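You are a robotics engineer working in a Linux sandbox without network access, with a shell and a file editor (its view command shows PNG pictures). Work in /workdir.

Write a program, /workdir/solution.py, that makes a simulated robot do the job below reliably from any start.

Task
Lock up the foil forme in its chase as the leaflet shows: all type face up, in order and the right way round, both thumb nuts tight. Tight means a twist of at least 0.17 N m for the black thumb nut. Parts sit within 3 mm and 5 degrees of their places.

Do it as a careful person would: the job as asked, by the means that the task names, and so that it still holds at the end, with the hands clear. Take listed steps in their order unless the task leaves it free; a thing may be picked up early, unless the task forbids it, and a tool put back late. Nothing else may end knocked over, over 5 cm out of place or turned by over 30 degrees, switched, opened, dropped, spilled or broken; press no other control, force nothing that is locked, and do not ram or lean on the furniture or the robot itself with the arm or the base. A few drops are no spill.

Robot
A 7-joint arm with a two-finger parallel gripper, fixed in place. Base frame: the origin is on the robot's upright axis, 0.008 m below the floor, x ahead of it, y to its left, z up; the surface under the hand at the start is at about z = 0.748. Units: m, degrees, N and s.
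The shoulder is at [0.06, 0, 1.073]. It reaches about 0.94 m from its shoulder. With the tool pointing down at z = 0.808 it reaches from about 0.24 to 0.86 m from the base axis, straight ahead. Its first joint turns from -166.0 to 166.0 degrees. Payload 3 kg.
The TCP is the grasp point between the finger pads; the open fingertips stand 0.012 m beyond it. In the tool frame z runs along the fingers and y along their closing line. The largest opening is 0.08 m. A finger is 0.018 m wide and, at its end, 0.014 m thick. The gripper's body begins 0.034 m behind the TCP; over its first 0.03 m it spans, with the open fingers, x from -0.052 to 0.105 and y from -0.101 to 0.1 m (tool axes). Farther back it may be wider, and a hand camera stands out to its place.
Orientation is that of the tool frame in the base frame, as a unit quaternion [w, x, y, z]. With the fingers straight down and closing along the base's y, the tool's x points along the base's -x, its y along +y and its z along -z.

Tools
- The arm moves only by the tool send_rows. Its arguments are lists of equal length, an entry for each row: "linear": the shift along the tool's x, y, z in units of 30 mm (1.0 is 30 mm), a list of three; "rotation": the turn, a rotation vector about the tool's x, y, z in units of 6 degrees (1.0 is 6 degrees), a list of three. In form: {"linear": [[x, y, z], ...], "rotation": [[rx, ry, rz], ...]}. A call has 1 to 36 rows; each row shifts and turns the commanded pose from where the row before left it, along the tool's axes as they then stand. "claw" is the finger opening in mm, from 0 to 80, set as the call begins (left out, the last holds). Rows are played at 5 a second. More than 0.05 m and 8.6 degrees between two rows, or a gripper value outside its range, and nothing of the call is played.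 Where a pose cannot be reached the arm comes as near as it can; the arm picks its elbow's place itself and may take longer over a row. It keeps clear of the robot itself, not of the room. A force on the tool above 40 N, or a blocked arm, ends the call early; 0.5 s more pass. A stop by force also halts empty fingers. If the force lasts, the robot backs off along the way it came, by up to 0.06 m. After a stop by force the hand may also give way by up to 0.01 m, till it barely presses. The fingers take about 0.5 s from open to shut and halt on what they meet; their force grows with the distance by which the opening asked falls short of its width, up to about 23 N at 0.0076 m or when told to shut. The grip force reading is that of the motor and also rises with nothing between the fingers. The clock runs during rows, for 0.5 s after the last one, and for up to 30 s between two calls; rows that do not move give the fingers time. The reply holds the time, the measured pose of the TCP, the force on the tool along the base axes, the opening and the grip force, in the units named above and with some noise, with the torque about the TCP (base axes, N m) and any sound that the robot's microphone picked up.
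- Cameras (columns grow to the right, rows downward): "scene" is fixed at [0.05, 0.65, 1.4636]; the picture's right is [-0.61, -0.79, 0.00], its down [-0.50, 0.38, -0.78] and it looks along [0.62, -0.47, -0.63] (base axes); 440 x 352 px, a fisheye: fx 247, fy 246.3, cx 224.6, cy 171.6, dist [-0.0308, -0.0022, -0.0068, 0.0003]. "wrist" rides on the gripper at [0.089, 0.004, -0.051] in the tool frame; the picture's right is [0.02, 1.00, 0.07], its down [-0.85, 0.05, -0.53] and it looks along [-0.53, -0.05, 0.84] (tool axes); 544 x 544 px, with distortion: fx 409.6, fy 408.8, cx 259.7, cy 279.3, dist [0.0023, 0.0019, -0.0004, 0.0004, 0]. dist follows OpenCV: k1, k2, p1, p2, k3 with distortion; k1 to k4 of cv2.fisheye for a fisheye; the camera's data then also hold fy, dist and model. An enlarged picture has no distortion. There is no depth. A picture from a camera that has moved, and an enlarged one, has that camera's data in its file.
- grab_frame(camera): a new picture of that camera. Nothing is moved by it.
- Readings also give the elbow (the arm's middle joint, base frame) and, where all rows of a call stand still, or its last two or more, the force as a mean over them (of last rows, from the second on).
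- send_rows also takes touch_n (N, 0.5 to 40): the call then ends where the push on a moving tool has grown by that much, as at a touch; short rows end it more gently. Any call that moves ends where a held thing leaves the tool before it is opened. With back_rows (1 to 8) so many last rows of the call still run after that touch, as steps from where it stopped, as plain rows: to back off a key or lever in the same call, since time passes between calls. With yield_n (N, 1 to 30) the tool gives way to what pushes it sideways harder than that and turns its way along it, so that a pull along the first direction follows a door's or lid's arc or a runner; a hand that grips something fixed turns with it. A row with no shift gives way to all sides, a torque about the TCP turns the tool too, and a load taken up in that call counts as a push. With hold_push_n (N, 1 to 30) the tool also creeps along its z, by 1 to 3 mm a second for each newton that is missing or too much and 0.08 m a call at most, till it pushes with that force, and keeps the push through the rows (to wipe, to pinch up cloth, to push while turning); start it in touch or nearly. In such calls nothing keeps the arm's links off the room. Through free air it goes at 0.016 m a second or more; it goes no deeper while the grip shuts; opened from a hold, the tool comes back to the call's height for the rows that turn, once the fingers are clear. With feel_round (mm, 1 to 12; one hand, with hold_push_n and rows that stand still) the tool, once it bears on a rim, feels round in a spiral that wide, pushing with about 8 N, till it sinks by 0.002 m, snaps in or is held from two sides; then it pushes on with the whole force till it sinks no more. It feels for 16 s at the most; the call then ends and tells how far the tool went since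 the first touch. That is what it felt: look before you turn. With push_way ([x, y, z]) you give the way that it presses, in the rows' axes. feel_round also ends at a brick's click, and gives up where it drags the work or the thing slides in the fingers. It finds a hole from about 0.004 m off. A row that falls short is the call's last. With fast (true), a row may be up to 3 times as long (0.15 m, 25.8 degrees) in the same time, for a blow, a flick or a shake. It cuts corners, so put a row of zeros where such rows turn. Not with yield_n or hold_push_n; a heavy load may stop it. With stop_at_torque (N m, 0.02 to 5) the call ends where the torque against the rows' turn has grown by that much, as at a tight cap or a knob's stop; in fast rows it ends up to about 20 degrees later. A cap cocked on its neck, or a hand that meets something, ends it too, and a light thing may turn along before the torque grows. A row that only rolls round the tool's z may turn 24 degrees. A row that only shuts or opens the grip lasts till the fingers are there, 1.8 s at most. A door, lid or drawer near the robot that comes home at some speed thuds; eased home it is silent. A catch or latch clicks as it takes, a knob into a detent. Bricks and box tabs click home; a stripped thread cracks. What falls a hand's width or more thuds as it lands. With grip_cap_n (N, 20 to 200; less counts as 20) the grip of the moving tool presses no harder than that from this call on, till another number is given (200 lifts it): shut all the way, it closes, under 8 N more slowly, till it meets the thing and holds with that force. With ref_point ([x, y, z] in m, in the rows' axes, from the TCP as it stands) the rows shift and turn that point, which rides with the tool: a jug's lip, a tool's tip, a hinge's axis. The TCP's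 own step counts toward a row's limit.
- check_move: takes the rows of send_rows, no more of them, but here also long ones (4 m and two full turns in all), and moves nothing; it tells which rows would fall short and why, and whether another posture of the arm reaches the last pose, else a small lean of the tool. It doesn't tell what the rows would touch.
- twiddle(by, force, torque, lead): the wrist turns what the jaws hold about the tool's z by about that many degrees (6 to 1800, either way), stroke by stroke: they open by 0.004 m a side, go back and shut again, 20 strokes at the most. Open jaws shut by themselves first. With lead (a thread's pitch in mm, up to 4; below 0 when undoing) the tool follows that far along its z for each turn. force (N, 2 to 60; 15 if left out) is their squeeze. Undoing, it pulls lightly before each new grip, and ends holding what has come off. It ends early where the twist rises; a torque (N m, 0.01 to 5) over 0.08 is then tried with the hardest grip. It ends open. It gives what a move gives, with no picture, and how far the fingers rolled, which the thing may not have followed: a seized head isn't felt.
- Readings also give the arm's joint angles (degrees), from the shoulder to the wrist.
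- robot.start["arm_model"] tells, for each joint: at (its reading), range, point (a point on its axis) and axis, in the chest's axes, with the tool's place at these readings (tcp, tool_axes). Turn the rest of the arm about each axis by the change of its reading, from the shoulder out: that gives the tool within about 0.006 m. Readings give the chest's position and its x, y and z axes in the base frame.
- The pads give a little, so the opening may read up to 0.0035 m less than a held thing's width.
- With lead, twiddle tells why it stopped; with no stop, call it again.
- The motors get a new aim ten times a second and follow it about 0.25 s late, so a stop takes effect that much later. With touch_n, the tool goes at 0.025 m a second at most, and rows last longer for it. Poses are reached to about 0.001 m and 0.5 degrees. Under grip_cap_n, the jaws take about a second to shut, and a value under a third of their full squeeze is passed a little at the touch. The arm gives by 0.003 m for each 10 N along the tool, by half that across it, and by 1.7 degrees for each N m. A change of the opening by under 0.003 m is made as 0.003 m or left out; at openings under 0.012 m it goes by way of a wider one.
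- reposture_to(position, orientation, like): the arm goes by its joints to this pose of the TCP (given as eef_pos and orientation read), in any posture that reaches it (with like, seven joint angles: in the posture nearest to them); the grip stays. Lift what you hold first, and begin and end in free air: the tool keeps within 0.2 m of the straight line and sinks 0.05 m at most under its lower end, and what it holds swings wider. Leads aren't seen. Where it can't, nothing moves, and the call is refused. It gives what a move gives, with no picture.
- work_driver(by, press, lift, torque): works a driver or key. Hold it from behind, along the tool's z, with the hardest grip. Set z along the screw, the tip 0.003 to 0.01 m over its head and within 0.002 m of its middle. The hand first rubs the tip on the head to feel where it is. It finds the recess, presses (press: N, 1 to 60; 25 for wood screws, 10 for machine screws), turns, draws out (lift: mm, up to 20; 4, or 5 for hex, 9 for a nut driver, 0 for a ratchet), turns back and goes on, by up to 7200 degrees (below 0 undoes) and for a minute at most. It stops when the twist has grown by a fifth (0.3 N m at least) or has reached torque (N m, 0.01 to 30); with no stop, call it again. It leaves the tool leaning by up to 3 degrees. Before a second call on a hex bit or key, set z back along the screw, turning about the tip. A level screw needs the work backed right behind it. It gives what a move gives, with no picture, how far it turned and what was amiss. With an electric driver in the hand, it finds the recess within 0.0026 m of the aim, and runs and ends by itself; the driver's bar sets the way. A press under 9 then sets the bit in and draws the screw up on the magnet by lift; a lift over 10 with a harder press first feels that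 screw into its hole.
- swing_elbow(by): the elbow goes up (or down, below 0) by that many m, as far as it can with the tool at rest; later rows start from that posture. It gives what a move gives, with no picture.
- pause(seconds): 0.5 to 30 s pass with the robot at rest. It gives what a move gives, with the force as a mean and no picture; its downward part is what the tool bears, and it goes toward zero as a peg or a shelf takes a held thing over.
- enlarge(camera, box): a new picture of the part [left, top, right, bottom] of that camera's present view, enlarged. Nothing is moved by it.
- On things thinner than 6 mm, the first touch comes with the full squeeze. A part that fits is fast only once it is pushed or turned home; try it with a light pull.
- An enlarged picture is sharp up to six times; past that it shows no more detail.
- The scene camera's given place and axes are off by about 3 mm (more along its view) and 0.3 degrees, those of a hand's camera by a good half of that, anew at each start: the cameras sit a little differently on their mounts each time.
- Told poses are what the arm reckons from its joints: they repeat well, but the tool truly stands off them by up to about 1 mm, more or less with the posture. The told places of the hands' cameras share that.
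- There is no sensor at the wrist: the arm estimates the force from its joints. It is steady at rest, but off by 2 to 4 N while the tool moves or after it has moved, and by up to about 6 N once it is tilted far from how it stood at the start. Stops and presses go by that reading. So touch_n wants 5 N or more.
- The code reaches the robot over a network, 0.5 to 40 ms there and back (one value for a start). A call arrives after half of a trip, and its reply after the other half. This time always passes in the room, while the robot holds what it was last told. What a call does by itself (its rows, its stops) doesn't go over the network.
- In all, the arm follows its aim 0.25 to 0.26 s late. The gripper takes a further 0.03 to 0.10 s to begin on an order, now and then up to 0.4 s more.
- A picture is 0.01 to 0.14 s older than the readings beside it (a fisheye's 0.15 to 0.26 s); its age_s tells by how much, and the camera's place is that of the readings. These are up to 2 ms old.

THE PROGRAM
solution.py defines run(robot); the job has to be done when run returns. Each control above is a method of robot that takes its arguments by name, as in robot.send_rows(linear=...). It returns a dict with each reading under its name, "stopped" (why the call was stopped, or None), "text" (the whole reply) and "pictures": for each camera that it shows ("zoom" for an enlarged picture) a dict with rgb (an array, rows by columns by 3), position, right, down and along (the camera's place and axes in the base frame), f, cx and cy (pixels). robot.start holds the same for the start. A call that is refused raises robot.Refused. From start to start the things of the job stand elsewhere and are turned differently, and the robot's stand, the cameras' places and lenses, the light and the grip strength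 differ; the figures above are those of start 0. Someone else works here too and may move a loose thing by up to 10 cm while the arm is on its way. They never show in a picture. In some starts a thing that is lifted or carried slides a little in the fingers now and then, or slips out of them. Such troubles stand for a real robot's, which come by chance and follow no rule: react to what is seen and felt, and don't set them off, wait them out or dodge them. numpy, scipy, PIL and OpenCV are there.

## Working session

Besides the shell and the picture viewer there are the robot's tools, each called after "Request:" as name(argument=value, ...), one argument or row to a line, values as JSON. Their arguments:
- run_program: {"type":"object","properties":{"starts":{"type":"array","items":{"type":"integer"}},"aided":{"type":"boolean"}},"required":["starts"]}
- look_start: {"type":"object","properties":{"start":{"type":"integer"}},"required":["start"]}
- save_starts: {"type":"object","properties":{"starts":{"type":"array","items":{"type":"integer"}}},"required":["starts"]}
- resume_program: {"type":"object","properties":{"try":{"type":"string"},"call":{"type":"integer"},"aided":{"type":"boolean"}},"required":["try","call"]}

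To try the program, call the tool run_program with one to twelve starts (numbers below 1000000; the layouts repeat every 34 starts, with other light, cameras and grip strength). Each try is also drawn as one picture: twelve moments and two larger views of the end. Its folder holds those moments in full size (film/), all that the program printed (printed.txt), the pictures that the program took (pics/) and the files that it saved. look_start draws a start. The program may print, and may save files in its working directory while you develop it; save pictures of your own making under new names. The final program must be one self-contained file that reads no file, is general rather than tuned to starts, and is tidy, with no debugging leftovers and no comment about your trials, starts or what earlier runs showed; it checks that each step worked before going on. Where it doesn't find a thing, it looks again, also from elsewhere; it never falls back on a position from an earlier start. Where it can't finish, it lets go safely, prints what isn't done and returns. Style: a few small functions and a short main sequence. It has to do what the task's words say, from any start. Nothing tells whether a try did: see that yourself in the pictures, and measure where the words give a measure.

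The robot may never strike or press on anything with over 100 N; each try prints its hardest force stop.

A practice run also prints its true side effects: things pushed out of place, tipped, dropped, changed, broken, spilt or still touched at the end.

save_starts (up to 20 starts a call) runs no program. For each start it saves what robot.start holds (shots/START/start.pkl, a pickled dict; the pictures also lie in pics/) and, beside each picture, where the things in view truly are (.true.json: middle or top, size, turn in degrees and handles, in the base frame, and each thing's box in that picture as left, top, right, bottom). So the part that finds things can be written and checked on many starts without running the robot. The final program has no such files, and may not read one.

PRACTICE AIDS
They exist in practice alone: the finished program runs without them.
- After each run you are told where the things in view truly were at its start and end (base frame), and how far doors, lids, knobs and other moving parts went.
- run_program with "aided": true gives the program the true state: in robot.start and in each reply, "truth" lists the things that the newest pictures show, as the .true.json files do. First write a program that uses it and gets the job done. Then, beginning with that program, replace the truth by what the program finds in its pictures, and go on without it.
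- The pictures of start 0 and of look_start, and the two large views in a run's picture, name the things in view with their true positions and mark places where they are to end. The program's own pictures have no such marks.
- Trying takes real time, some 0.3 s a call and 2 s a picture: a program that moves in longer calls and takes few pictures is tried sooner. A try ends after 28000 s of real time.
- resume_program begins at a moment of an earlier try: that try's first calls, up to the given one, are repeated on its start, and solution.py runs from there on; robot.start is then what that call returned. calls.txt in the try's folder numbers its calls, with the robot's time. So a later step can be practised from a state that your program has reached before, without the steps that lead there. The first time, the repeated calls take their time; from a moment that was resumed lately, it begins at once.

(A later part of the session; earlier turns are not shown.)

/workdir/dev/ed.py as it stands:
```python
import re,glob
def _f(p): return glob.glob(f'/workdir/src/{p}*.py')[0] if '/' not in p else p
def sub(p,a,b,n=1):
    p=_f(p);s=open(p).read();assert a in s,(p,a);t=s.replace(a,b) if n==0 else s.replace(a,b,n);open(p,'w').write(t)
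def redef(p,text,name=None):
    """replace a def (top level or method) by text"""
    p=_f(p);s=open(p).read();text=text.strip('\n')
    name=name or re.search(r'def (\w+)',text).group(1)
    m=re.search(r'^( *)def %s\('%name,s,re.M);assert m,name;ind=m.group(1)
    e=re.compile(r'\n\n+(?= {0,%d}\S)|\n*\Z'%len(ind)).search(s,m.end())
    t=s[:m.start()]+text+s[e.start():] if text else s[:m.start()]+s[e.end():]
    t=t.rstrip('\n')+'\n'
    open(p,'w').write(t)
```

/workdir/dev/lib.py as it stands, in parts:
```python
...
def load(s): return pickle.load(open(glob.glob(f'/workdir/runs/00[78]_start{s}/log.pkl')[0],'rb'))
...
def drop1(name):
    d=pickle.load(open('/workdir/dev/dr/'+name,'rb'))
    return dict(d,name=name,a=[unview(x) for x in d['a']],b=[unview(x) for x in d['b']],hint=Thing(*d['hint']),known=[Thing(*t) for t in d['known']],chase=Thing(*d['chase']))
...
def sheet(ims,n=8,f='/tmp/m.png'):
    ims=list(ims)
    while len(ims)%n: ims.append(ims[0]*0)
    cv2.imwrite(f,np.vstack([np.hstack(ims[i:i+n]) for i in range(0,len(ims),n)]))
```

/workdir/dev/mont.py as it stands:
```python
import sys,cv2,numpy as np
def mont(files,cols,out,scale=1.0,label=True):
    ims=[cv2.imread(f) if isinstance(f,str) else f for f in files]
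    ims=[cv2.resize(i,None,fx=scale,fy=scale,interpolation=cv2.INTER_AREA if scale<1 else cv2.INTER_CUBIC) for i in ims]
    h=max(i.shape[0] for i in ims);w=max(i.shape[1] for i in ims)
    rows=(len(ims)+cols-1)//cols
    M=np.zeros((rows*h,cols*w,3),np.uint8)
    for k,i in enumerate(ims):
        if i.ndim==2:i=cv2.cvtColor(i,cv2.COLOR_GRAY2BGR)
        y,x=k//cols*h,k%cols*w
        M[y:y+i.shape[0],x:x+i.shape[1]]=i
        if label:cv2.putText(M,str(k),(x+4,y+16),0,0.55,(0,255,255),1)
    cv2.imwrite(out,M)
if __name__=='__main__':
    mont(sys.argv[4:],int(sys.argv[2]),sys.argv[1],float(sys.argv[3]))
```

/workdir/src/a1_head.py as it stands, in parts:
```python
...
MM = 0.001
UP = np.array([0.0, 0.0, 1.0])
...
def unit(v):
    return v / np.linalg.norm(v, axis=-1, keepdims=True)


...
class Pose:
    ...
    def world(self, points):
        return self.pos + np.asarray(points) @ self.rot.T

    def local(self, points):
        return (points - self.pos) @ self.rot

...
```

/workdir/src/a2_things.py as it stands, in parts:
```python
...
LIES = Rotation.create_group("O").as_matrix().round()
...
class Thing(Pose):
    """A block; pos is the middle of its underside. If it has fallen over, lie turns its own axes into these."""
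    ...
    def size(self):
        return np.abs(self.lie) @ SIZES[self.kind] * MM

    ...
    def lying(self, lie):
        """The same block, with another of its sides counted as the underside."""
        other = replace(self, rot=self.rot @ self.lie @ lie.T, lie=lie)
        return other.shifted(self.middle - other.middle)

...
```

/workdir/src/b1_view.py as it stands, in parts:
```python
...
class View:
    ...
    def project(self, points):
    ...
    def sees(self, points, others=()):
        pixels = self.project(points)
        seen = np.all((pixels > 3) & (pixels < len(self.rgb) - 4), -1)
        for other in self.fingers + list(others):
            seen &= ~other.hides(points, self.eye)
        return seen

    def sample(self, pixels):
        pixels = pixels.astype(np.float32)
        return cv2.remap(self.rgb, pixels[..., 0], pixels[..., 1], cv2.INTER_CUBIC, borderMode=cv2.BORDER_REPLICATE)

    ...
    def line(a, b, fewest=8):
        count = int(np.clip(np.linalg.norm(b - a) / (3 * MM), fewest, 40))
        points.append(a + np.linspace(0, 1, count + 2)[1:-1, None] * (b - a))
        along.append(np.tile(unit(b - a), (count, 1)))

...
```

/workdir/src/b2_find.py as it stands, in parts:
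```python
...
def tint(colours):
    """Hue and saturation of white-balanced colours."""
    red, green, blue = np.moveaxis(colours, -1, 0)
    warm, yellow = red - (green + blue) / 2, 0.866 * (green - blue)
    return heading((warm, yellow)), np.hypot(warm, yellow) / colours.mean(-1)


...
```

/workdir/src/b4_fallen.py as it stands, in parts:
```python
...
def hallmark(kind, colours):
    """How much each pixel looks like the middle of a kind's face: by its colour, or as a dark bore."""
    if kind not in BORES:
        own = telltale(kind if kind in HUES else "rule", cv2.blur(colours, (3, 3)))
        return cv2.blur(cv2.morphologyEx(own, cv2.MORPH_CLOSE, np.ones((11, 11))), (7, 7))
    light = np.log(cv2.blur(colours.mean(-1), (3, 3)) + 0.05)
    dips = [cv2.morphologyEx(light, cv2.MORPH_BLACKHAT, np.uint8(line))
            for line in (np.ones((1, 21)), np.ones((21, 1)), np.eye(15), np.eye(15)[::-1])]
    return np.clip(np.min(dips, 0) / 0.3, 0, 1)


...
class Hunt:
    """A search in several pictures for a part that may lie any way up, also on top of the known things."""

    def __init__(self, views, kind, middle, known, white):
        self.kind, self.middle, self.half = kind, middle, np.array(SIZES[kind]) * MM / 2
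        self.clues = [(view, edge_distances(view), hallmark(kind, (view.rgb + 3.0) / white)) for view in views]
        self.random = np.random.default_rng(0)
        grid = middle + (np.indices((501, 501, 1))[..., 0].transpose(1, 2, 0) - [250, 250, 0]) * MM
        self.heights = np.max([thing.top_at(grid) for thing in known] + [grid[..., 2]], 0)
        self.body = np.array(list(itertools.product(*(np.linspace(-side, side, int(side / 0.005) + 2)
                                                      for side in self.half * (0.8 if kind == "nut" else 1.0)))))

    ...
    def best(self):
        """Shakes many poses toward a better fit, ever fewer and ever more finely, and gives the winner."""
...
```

View /tmp/m.png

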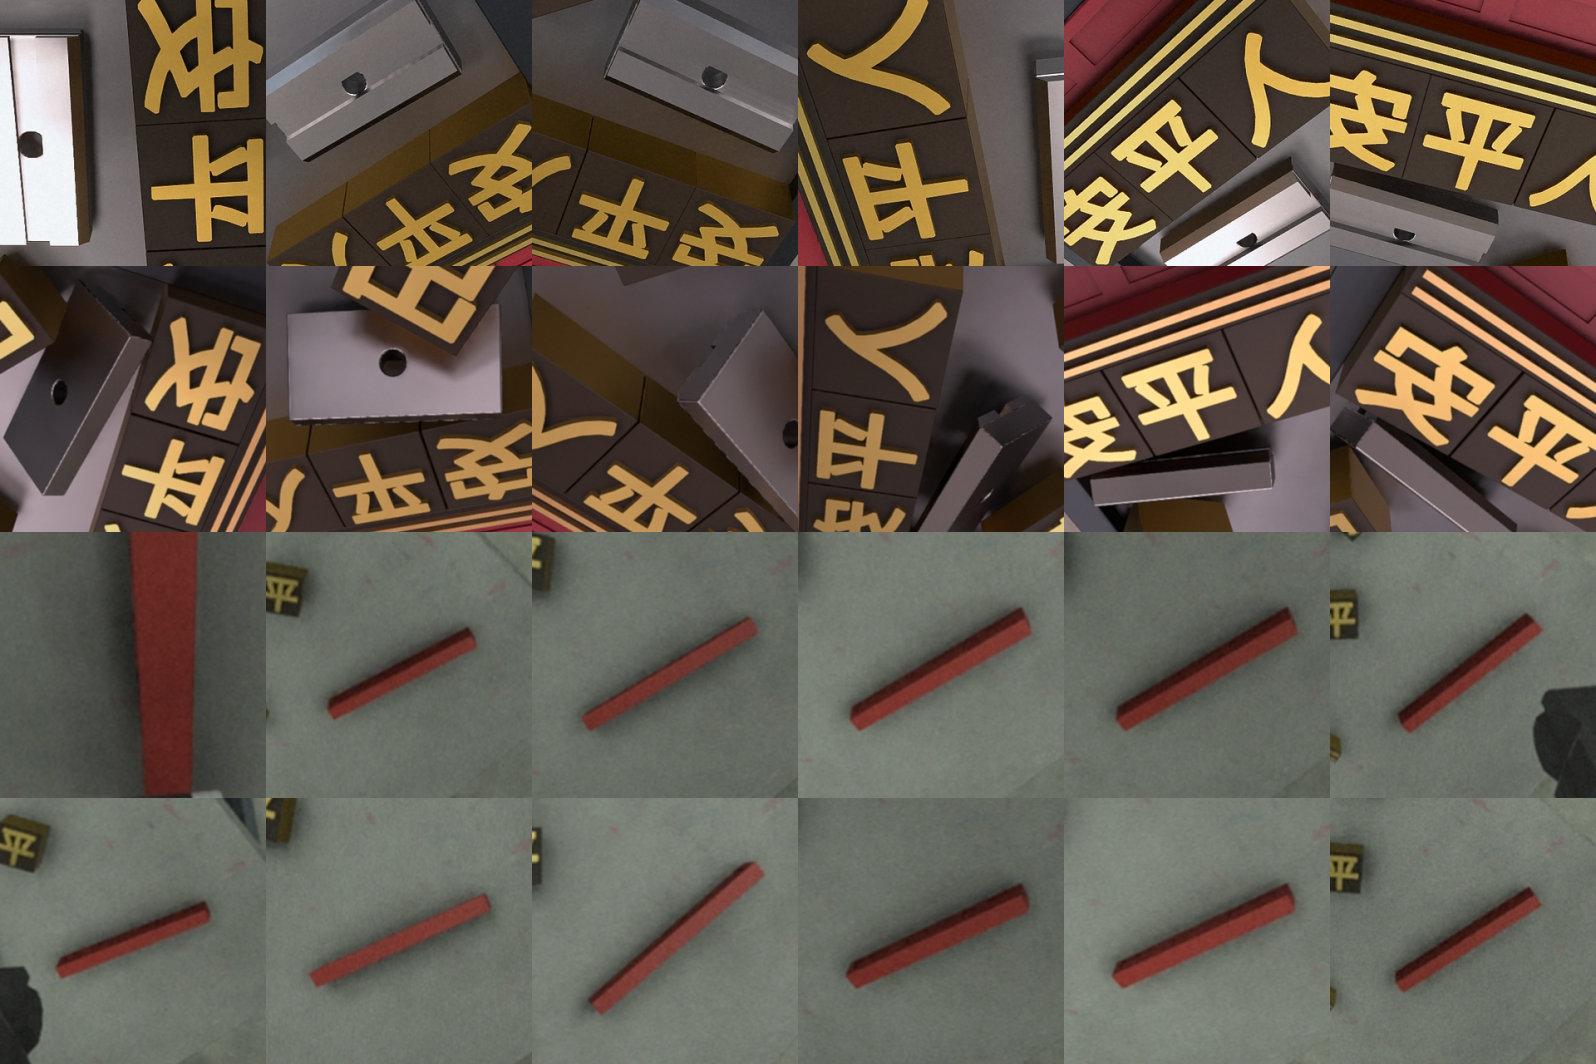

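```bash
cd /workdir && cat > /tmp/m.py <<'EOF'
exec(open('/workdir/dev/lib.py').read())
H=pickle.load(open('/tmp/h.pkl','rb'));ims=[]
d=drop1('2.4');t=Thing(*H['2.4']);print(t.size,d['chase'].local(t.pos)/MM)
x,y=np.meshgrid(np.arange(-40,40,.15),np.arange(-25,25,.15))
for v in d['b']:
    im=np.uint8(np.clip(v.sample(v.project(t.world(np.dstack([x,y,0*x+12])*MM))),0,255))[...,::-1].copy()
    for k in range(-15,16,5): cv2.line(im,(0,int((k+25)/.15)),(60,int((k+25)/.15)),(0,255,0))
    ims.append(im)
sheet(ims,3)
EOF
python /tmp/m.py
```

```text
[0.06 0.03 0.01] [-56.31  -9.03   5.27]
```

View /tmp/m.png

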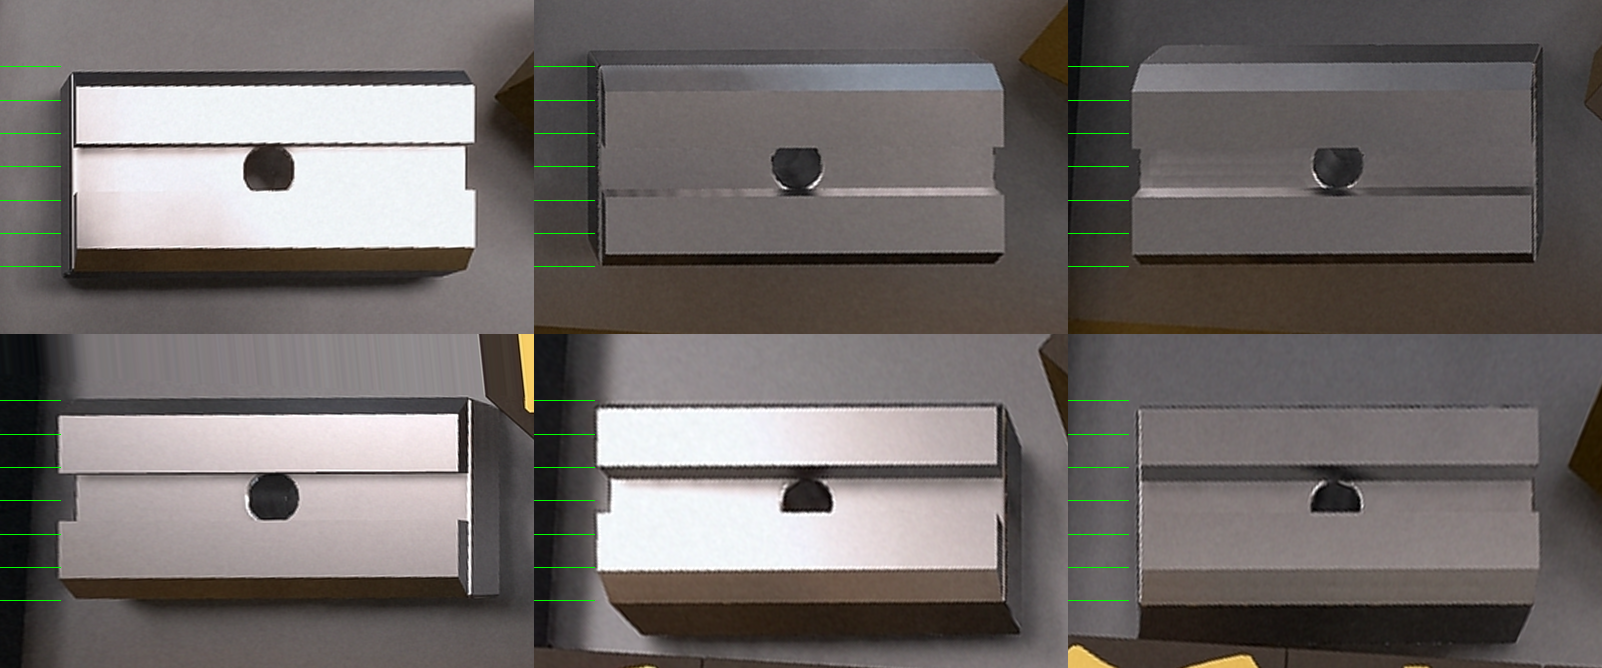

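```bash
cd /workdir && cat >> src/b4_fallen.py <<'EOF'


def pattern(views, thing, others):
    """How much pattern the pictures show on the side that a thing has as its face; None if they don't show it."""
    own = thing.lying(np.eye(3))
    x, y = np.minimum(own.size[:2] * 0.38, (0.018, 0.008 if own.kind == "quoin" else 0.018))
    points = own.world(np.stack(np.meshgrid(np.arange(-x, x, 0.0002), np.arange(-y, y, 0.0002), own.size[2]), -1)[:, :, 0])
    strengths = []
    for view in views:
        seen = ndimage.minimum_filter(view.sees(points, others), 25)
        if unit(view.eye - own.top) @ own.rot[:, 2] > 0.35 and seen.mean() > 0.3:
            light = np.log(view.sample(view.project(points)).mean(-1) + 15.0)
            fine = ndimage.gaussian_filter(light, (1, 8)) - ndimage.gaussian_filter(light, (4, 8))
            strengths.append(np.median(np.abs(fine * seen).max(0)[seen.any(0)]))
    return np.mean(strengths) if strengths else None
EOF
cat > /tmp/p.py <<'EOF'
exec(open('/workdir/dev/lib.py').read())
H=pickle.load(open('/tmp/h.pkl','rb'))
def sides(t):
    out={}
    for lie in LIES:
        o=replace(t,lie=lie)
        if np.abs(o.size-t.size).max()<.0025: out.setdefault(tuple(lie[:,2].astype(int).tolist()),o)
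    return out
def show(n,d,t,known):
    print(n,t.kind,' '.join('%s%s:%s'%('-+'[sum(k)>0],'xyz'[np.abs(k).argmax()],'--' if (p:=pattern(d['b'],o,known)) is None else '%.0f'%(1000*p)) for k,o in sorted(sides(t).items())))
for n in H:
    d=drop1(n);t=Thing(*H[n]);known=d['known']+[Thing(*H[m]) for m in H if m[0]==n[0] and m<n]
    if t.kind!='nut': show(n,d,t,known)
    for k in d['known']:
        if k.kind in('red','green','quoin') and pattern(d['b'],k,[x for x in known if x is not k]): show('     ',d,k,[x for x in known if x is not k]+[t])
EOF
python /tmp/p.py
```

```text
8.0 two -y:240 -z:-- +z:5 +y:13
8.1 quoin -z:-- +z:6
8.2 flower -z:-- +z:260
8.4 exit -z:-- +z:402
8.5 reglet -y:31 -z:-- +z:6 +y:34
      red -z:-- +z:230
      green -z:-- +z:229
8.6 seven -y:12 -z:-- +z:339 +y:10
8.7 rule -z:-- +z:513
      green -z:-- +z:325
8.8 nought -y:8 -z:-- +z:5 +y:8
      quoin -z:-- +z:6
      quoin -z:-- +z:5
2.1 two -y:15 -z:-- +z:350 +y:19
2.2 exit -y:408 +y:12
2.3 flower -z:-- +z:249
2.4 quoin -z:-- +z:326
      red -z:-- +z:314
2.5 reglet -y:-- -z:-- +z:7 +y:78
      red -z:-- +z:357
      quoin -z:-- +z:3
2.6 seven -x:13 -z:-- +z:397 +x:13
2.7 rule -y:393 +y:26
      quoin -z:-- +z:8
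7.0 two -y:7 -z:-- +z:285 +y:5
7.1 exit -z:-- +z:352
7.2 quoin -y:-- +y:277
      red -z:-- +z:208
      green -z:-- +z:249
7.3 flower -y:9 +y:214
      red -z:-- +z:65
7.5 rule -z:-- +z:367
      green -z:-- +z:73
      quoin -z:-- +z:1
7.6 seven -y:192 -z:-- +z:3 +y:4
7.7 nought -x:11 -z:-- +z:3 +x:4
5.0 exit -z:-- +z:422
5.1 two -x:21 -y:21 +y:153 +x:23
5.2 quoin -z:-- +z:6
      quoin -z:-- +z:12
5.3 flower -y:-- +y:26
5.4 rule -z:-- +z:494
      quoin -z:-- +z:6
      quoin -z:-- +z:8
1.1 exit -y:242 +y:30
      quoin -z:-- +z:10
1.2 flower -z:-- +z:239
1.3 nought -y:21 -z:-- +z:143 +y:25
```

```bash
cd /workdir && python - <<'EOF'
exec(open('/workdir/dev/ed.py').read())
sub('b4','return np.clip(np.min(dips, 0) / 0.3, 0, 1)','return np.clip(np.min(dips, 0) / 0.3, 0, 1) * (tint(cv2.blur(colours, (15, 15)))[1] < 0.3)')
sub('b4','''    def __init__(self, views, kind, middle, known, white):
''','''    random = np.random.default_rng(0)

    def __init__(self, views, kind, middle, known, white):
''')
sub('b4','''        self.random = np.random.default_rng(0)
''','')
EOF
cat > /tmp/h2.py <<'EOF'
import os;os.environ['OPENBLAS_NUM_THREADS']='1'
exec(open('/workdir/dev/lib.py').read())
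def one(s):
    prev=[];out=[]
    for n in sorted(x for x in os.listdir('/workdir/dev/dr') if x.split('.')[0]==s):
        d=drop1(n);mid=d['hint'].pos*[1,1,0]+d['chase'].pos[2]*UP;K=d['known']+[d['chase']]
        h=Hunt(d['a'],d['hint'].kind,mid,K+prev,d['white']);T=[h.best() for _ in range(3)];t=max(T,key=lambda t:t.score);prev.append(t)
        f=Hunt(d['a'],d['hint'].kind,mid,K+prev,d['white']).best()
        out.append('%s %s %s | false %.2f d%.0f'%(n,t.kind,' '.join('%.2f'%x.score for x in T),f.score,np.linalg.norm(f.middle-t.middle)/MM))
    return out
import multiprocessing as mp
with mp.Pool(2) as P: print('\n'.join(sum(P.map(one,'82751',1),[])))
EOF
time python /tmp/h2.py
```

```text
8.0 two 1.03 1.06 1.05 | false 0.63 d78
8.1 quoin 0.89 0.89 0.89 | false 0.73 d0
8.2 flower 0.87 0.85 0.84 | false 0.61 d128
8.3 nut 1.04 1.03 1.04 | false 0.95 d1
8.4 exit 1.07 1.06 1.06 | false 0.79 d1
8.5 reglet 1.05 1.06 1.05 | false 0.85 d1
8.6 seven 1.06 1.05 1.06 | false 0.68 d0
8.7 rule 0.97 0.96 0.97 | false 0.62 d17
8.8 nought 1.10 1.11 1.11 | false 0.72 d0
2.0 nut 1.03 1.04 1.03 | false 0.91 d0
2.1 two 1.07 1.06 1.06 | false 0.68 d88
2.2 exit 1.11 1.13 1.12 | false 0.66 d126
2.3 flower 0.99 0.99 1.01 | false 0.73 d118
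2.4 quoin 1.01 1.00 1.00 | false 0.83 d1
2.5 reglet 1.12 1.12 1.13 | false 0.94 d0
2.6 seven 1.07 1.07 1.06 | false 0.68 d0
2.7 rule 1.14 1.14 1.15 | false 0.99 d0
7.0 two 1.02 1.02 1.01 | false 0.67 d90
7.1 exit 0.97 0.97 0.99 | false 0.67 d1
7.2 quoin 0.69 0.69 0.70 | false 0.58 d4
7.3 flower 0.91 1.04 1.03 | false 0.64 d113
7.4 nut 1.01 1.02 1.02 | false 0.91 d1
7.5 rule 1.00 1.00 1.01 | false 0.64 d0
7.6 seven 1.08 1.08 1.09 | false 0.71 d0
7.7 nought 1.07 1.07 1.07 | false 0.69 d0
5.0 exit 1.02 1.03 1.02 | false 0.65 d0
5.1 two 1.04 1.03 1.02 | false 0.66 d126
5.2 quoin 0.93 0.94 0.93 | false 0.83 d0
5.3 flower 1.07 1.07 1.08 | false 0.56 d121
5.4 rule 1.00 1.00 1.00 | false 0.63 d20
1.0 nut 1.00 0.99 0.99 | false 0.89 d1
1.1 exit 1.05 1.05 1.06 | false 0.59 d66
1.2 flower 1.01 1.03 1.04 | false 0.63 d122
1.3 nought 1.01 1.00 1.01 | false 0.62 d0
real	2m55.873s
user	5m17.538s
sys	0m8.223s
```

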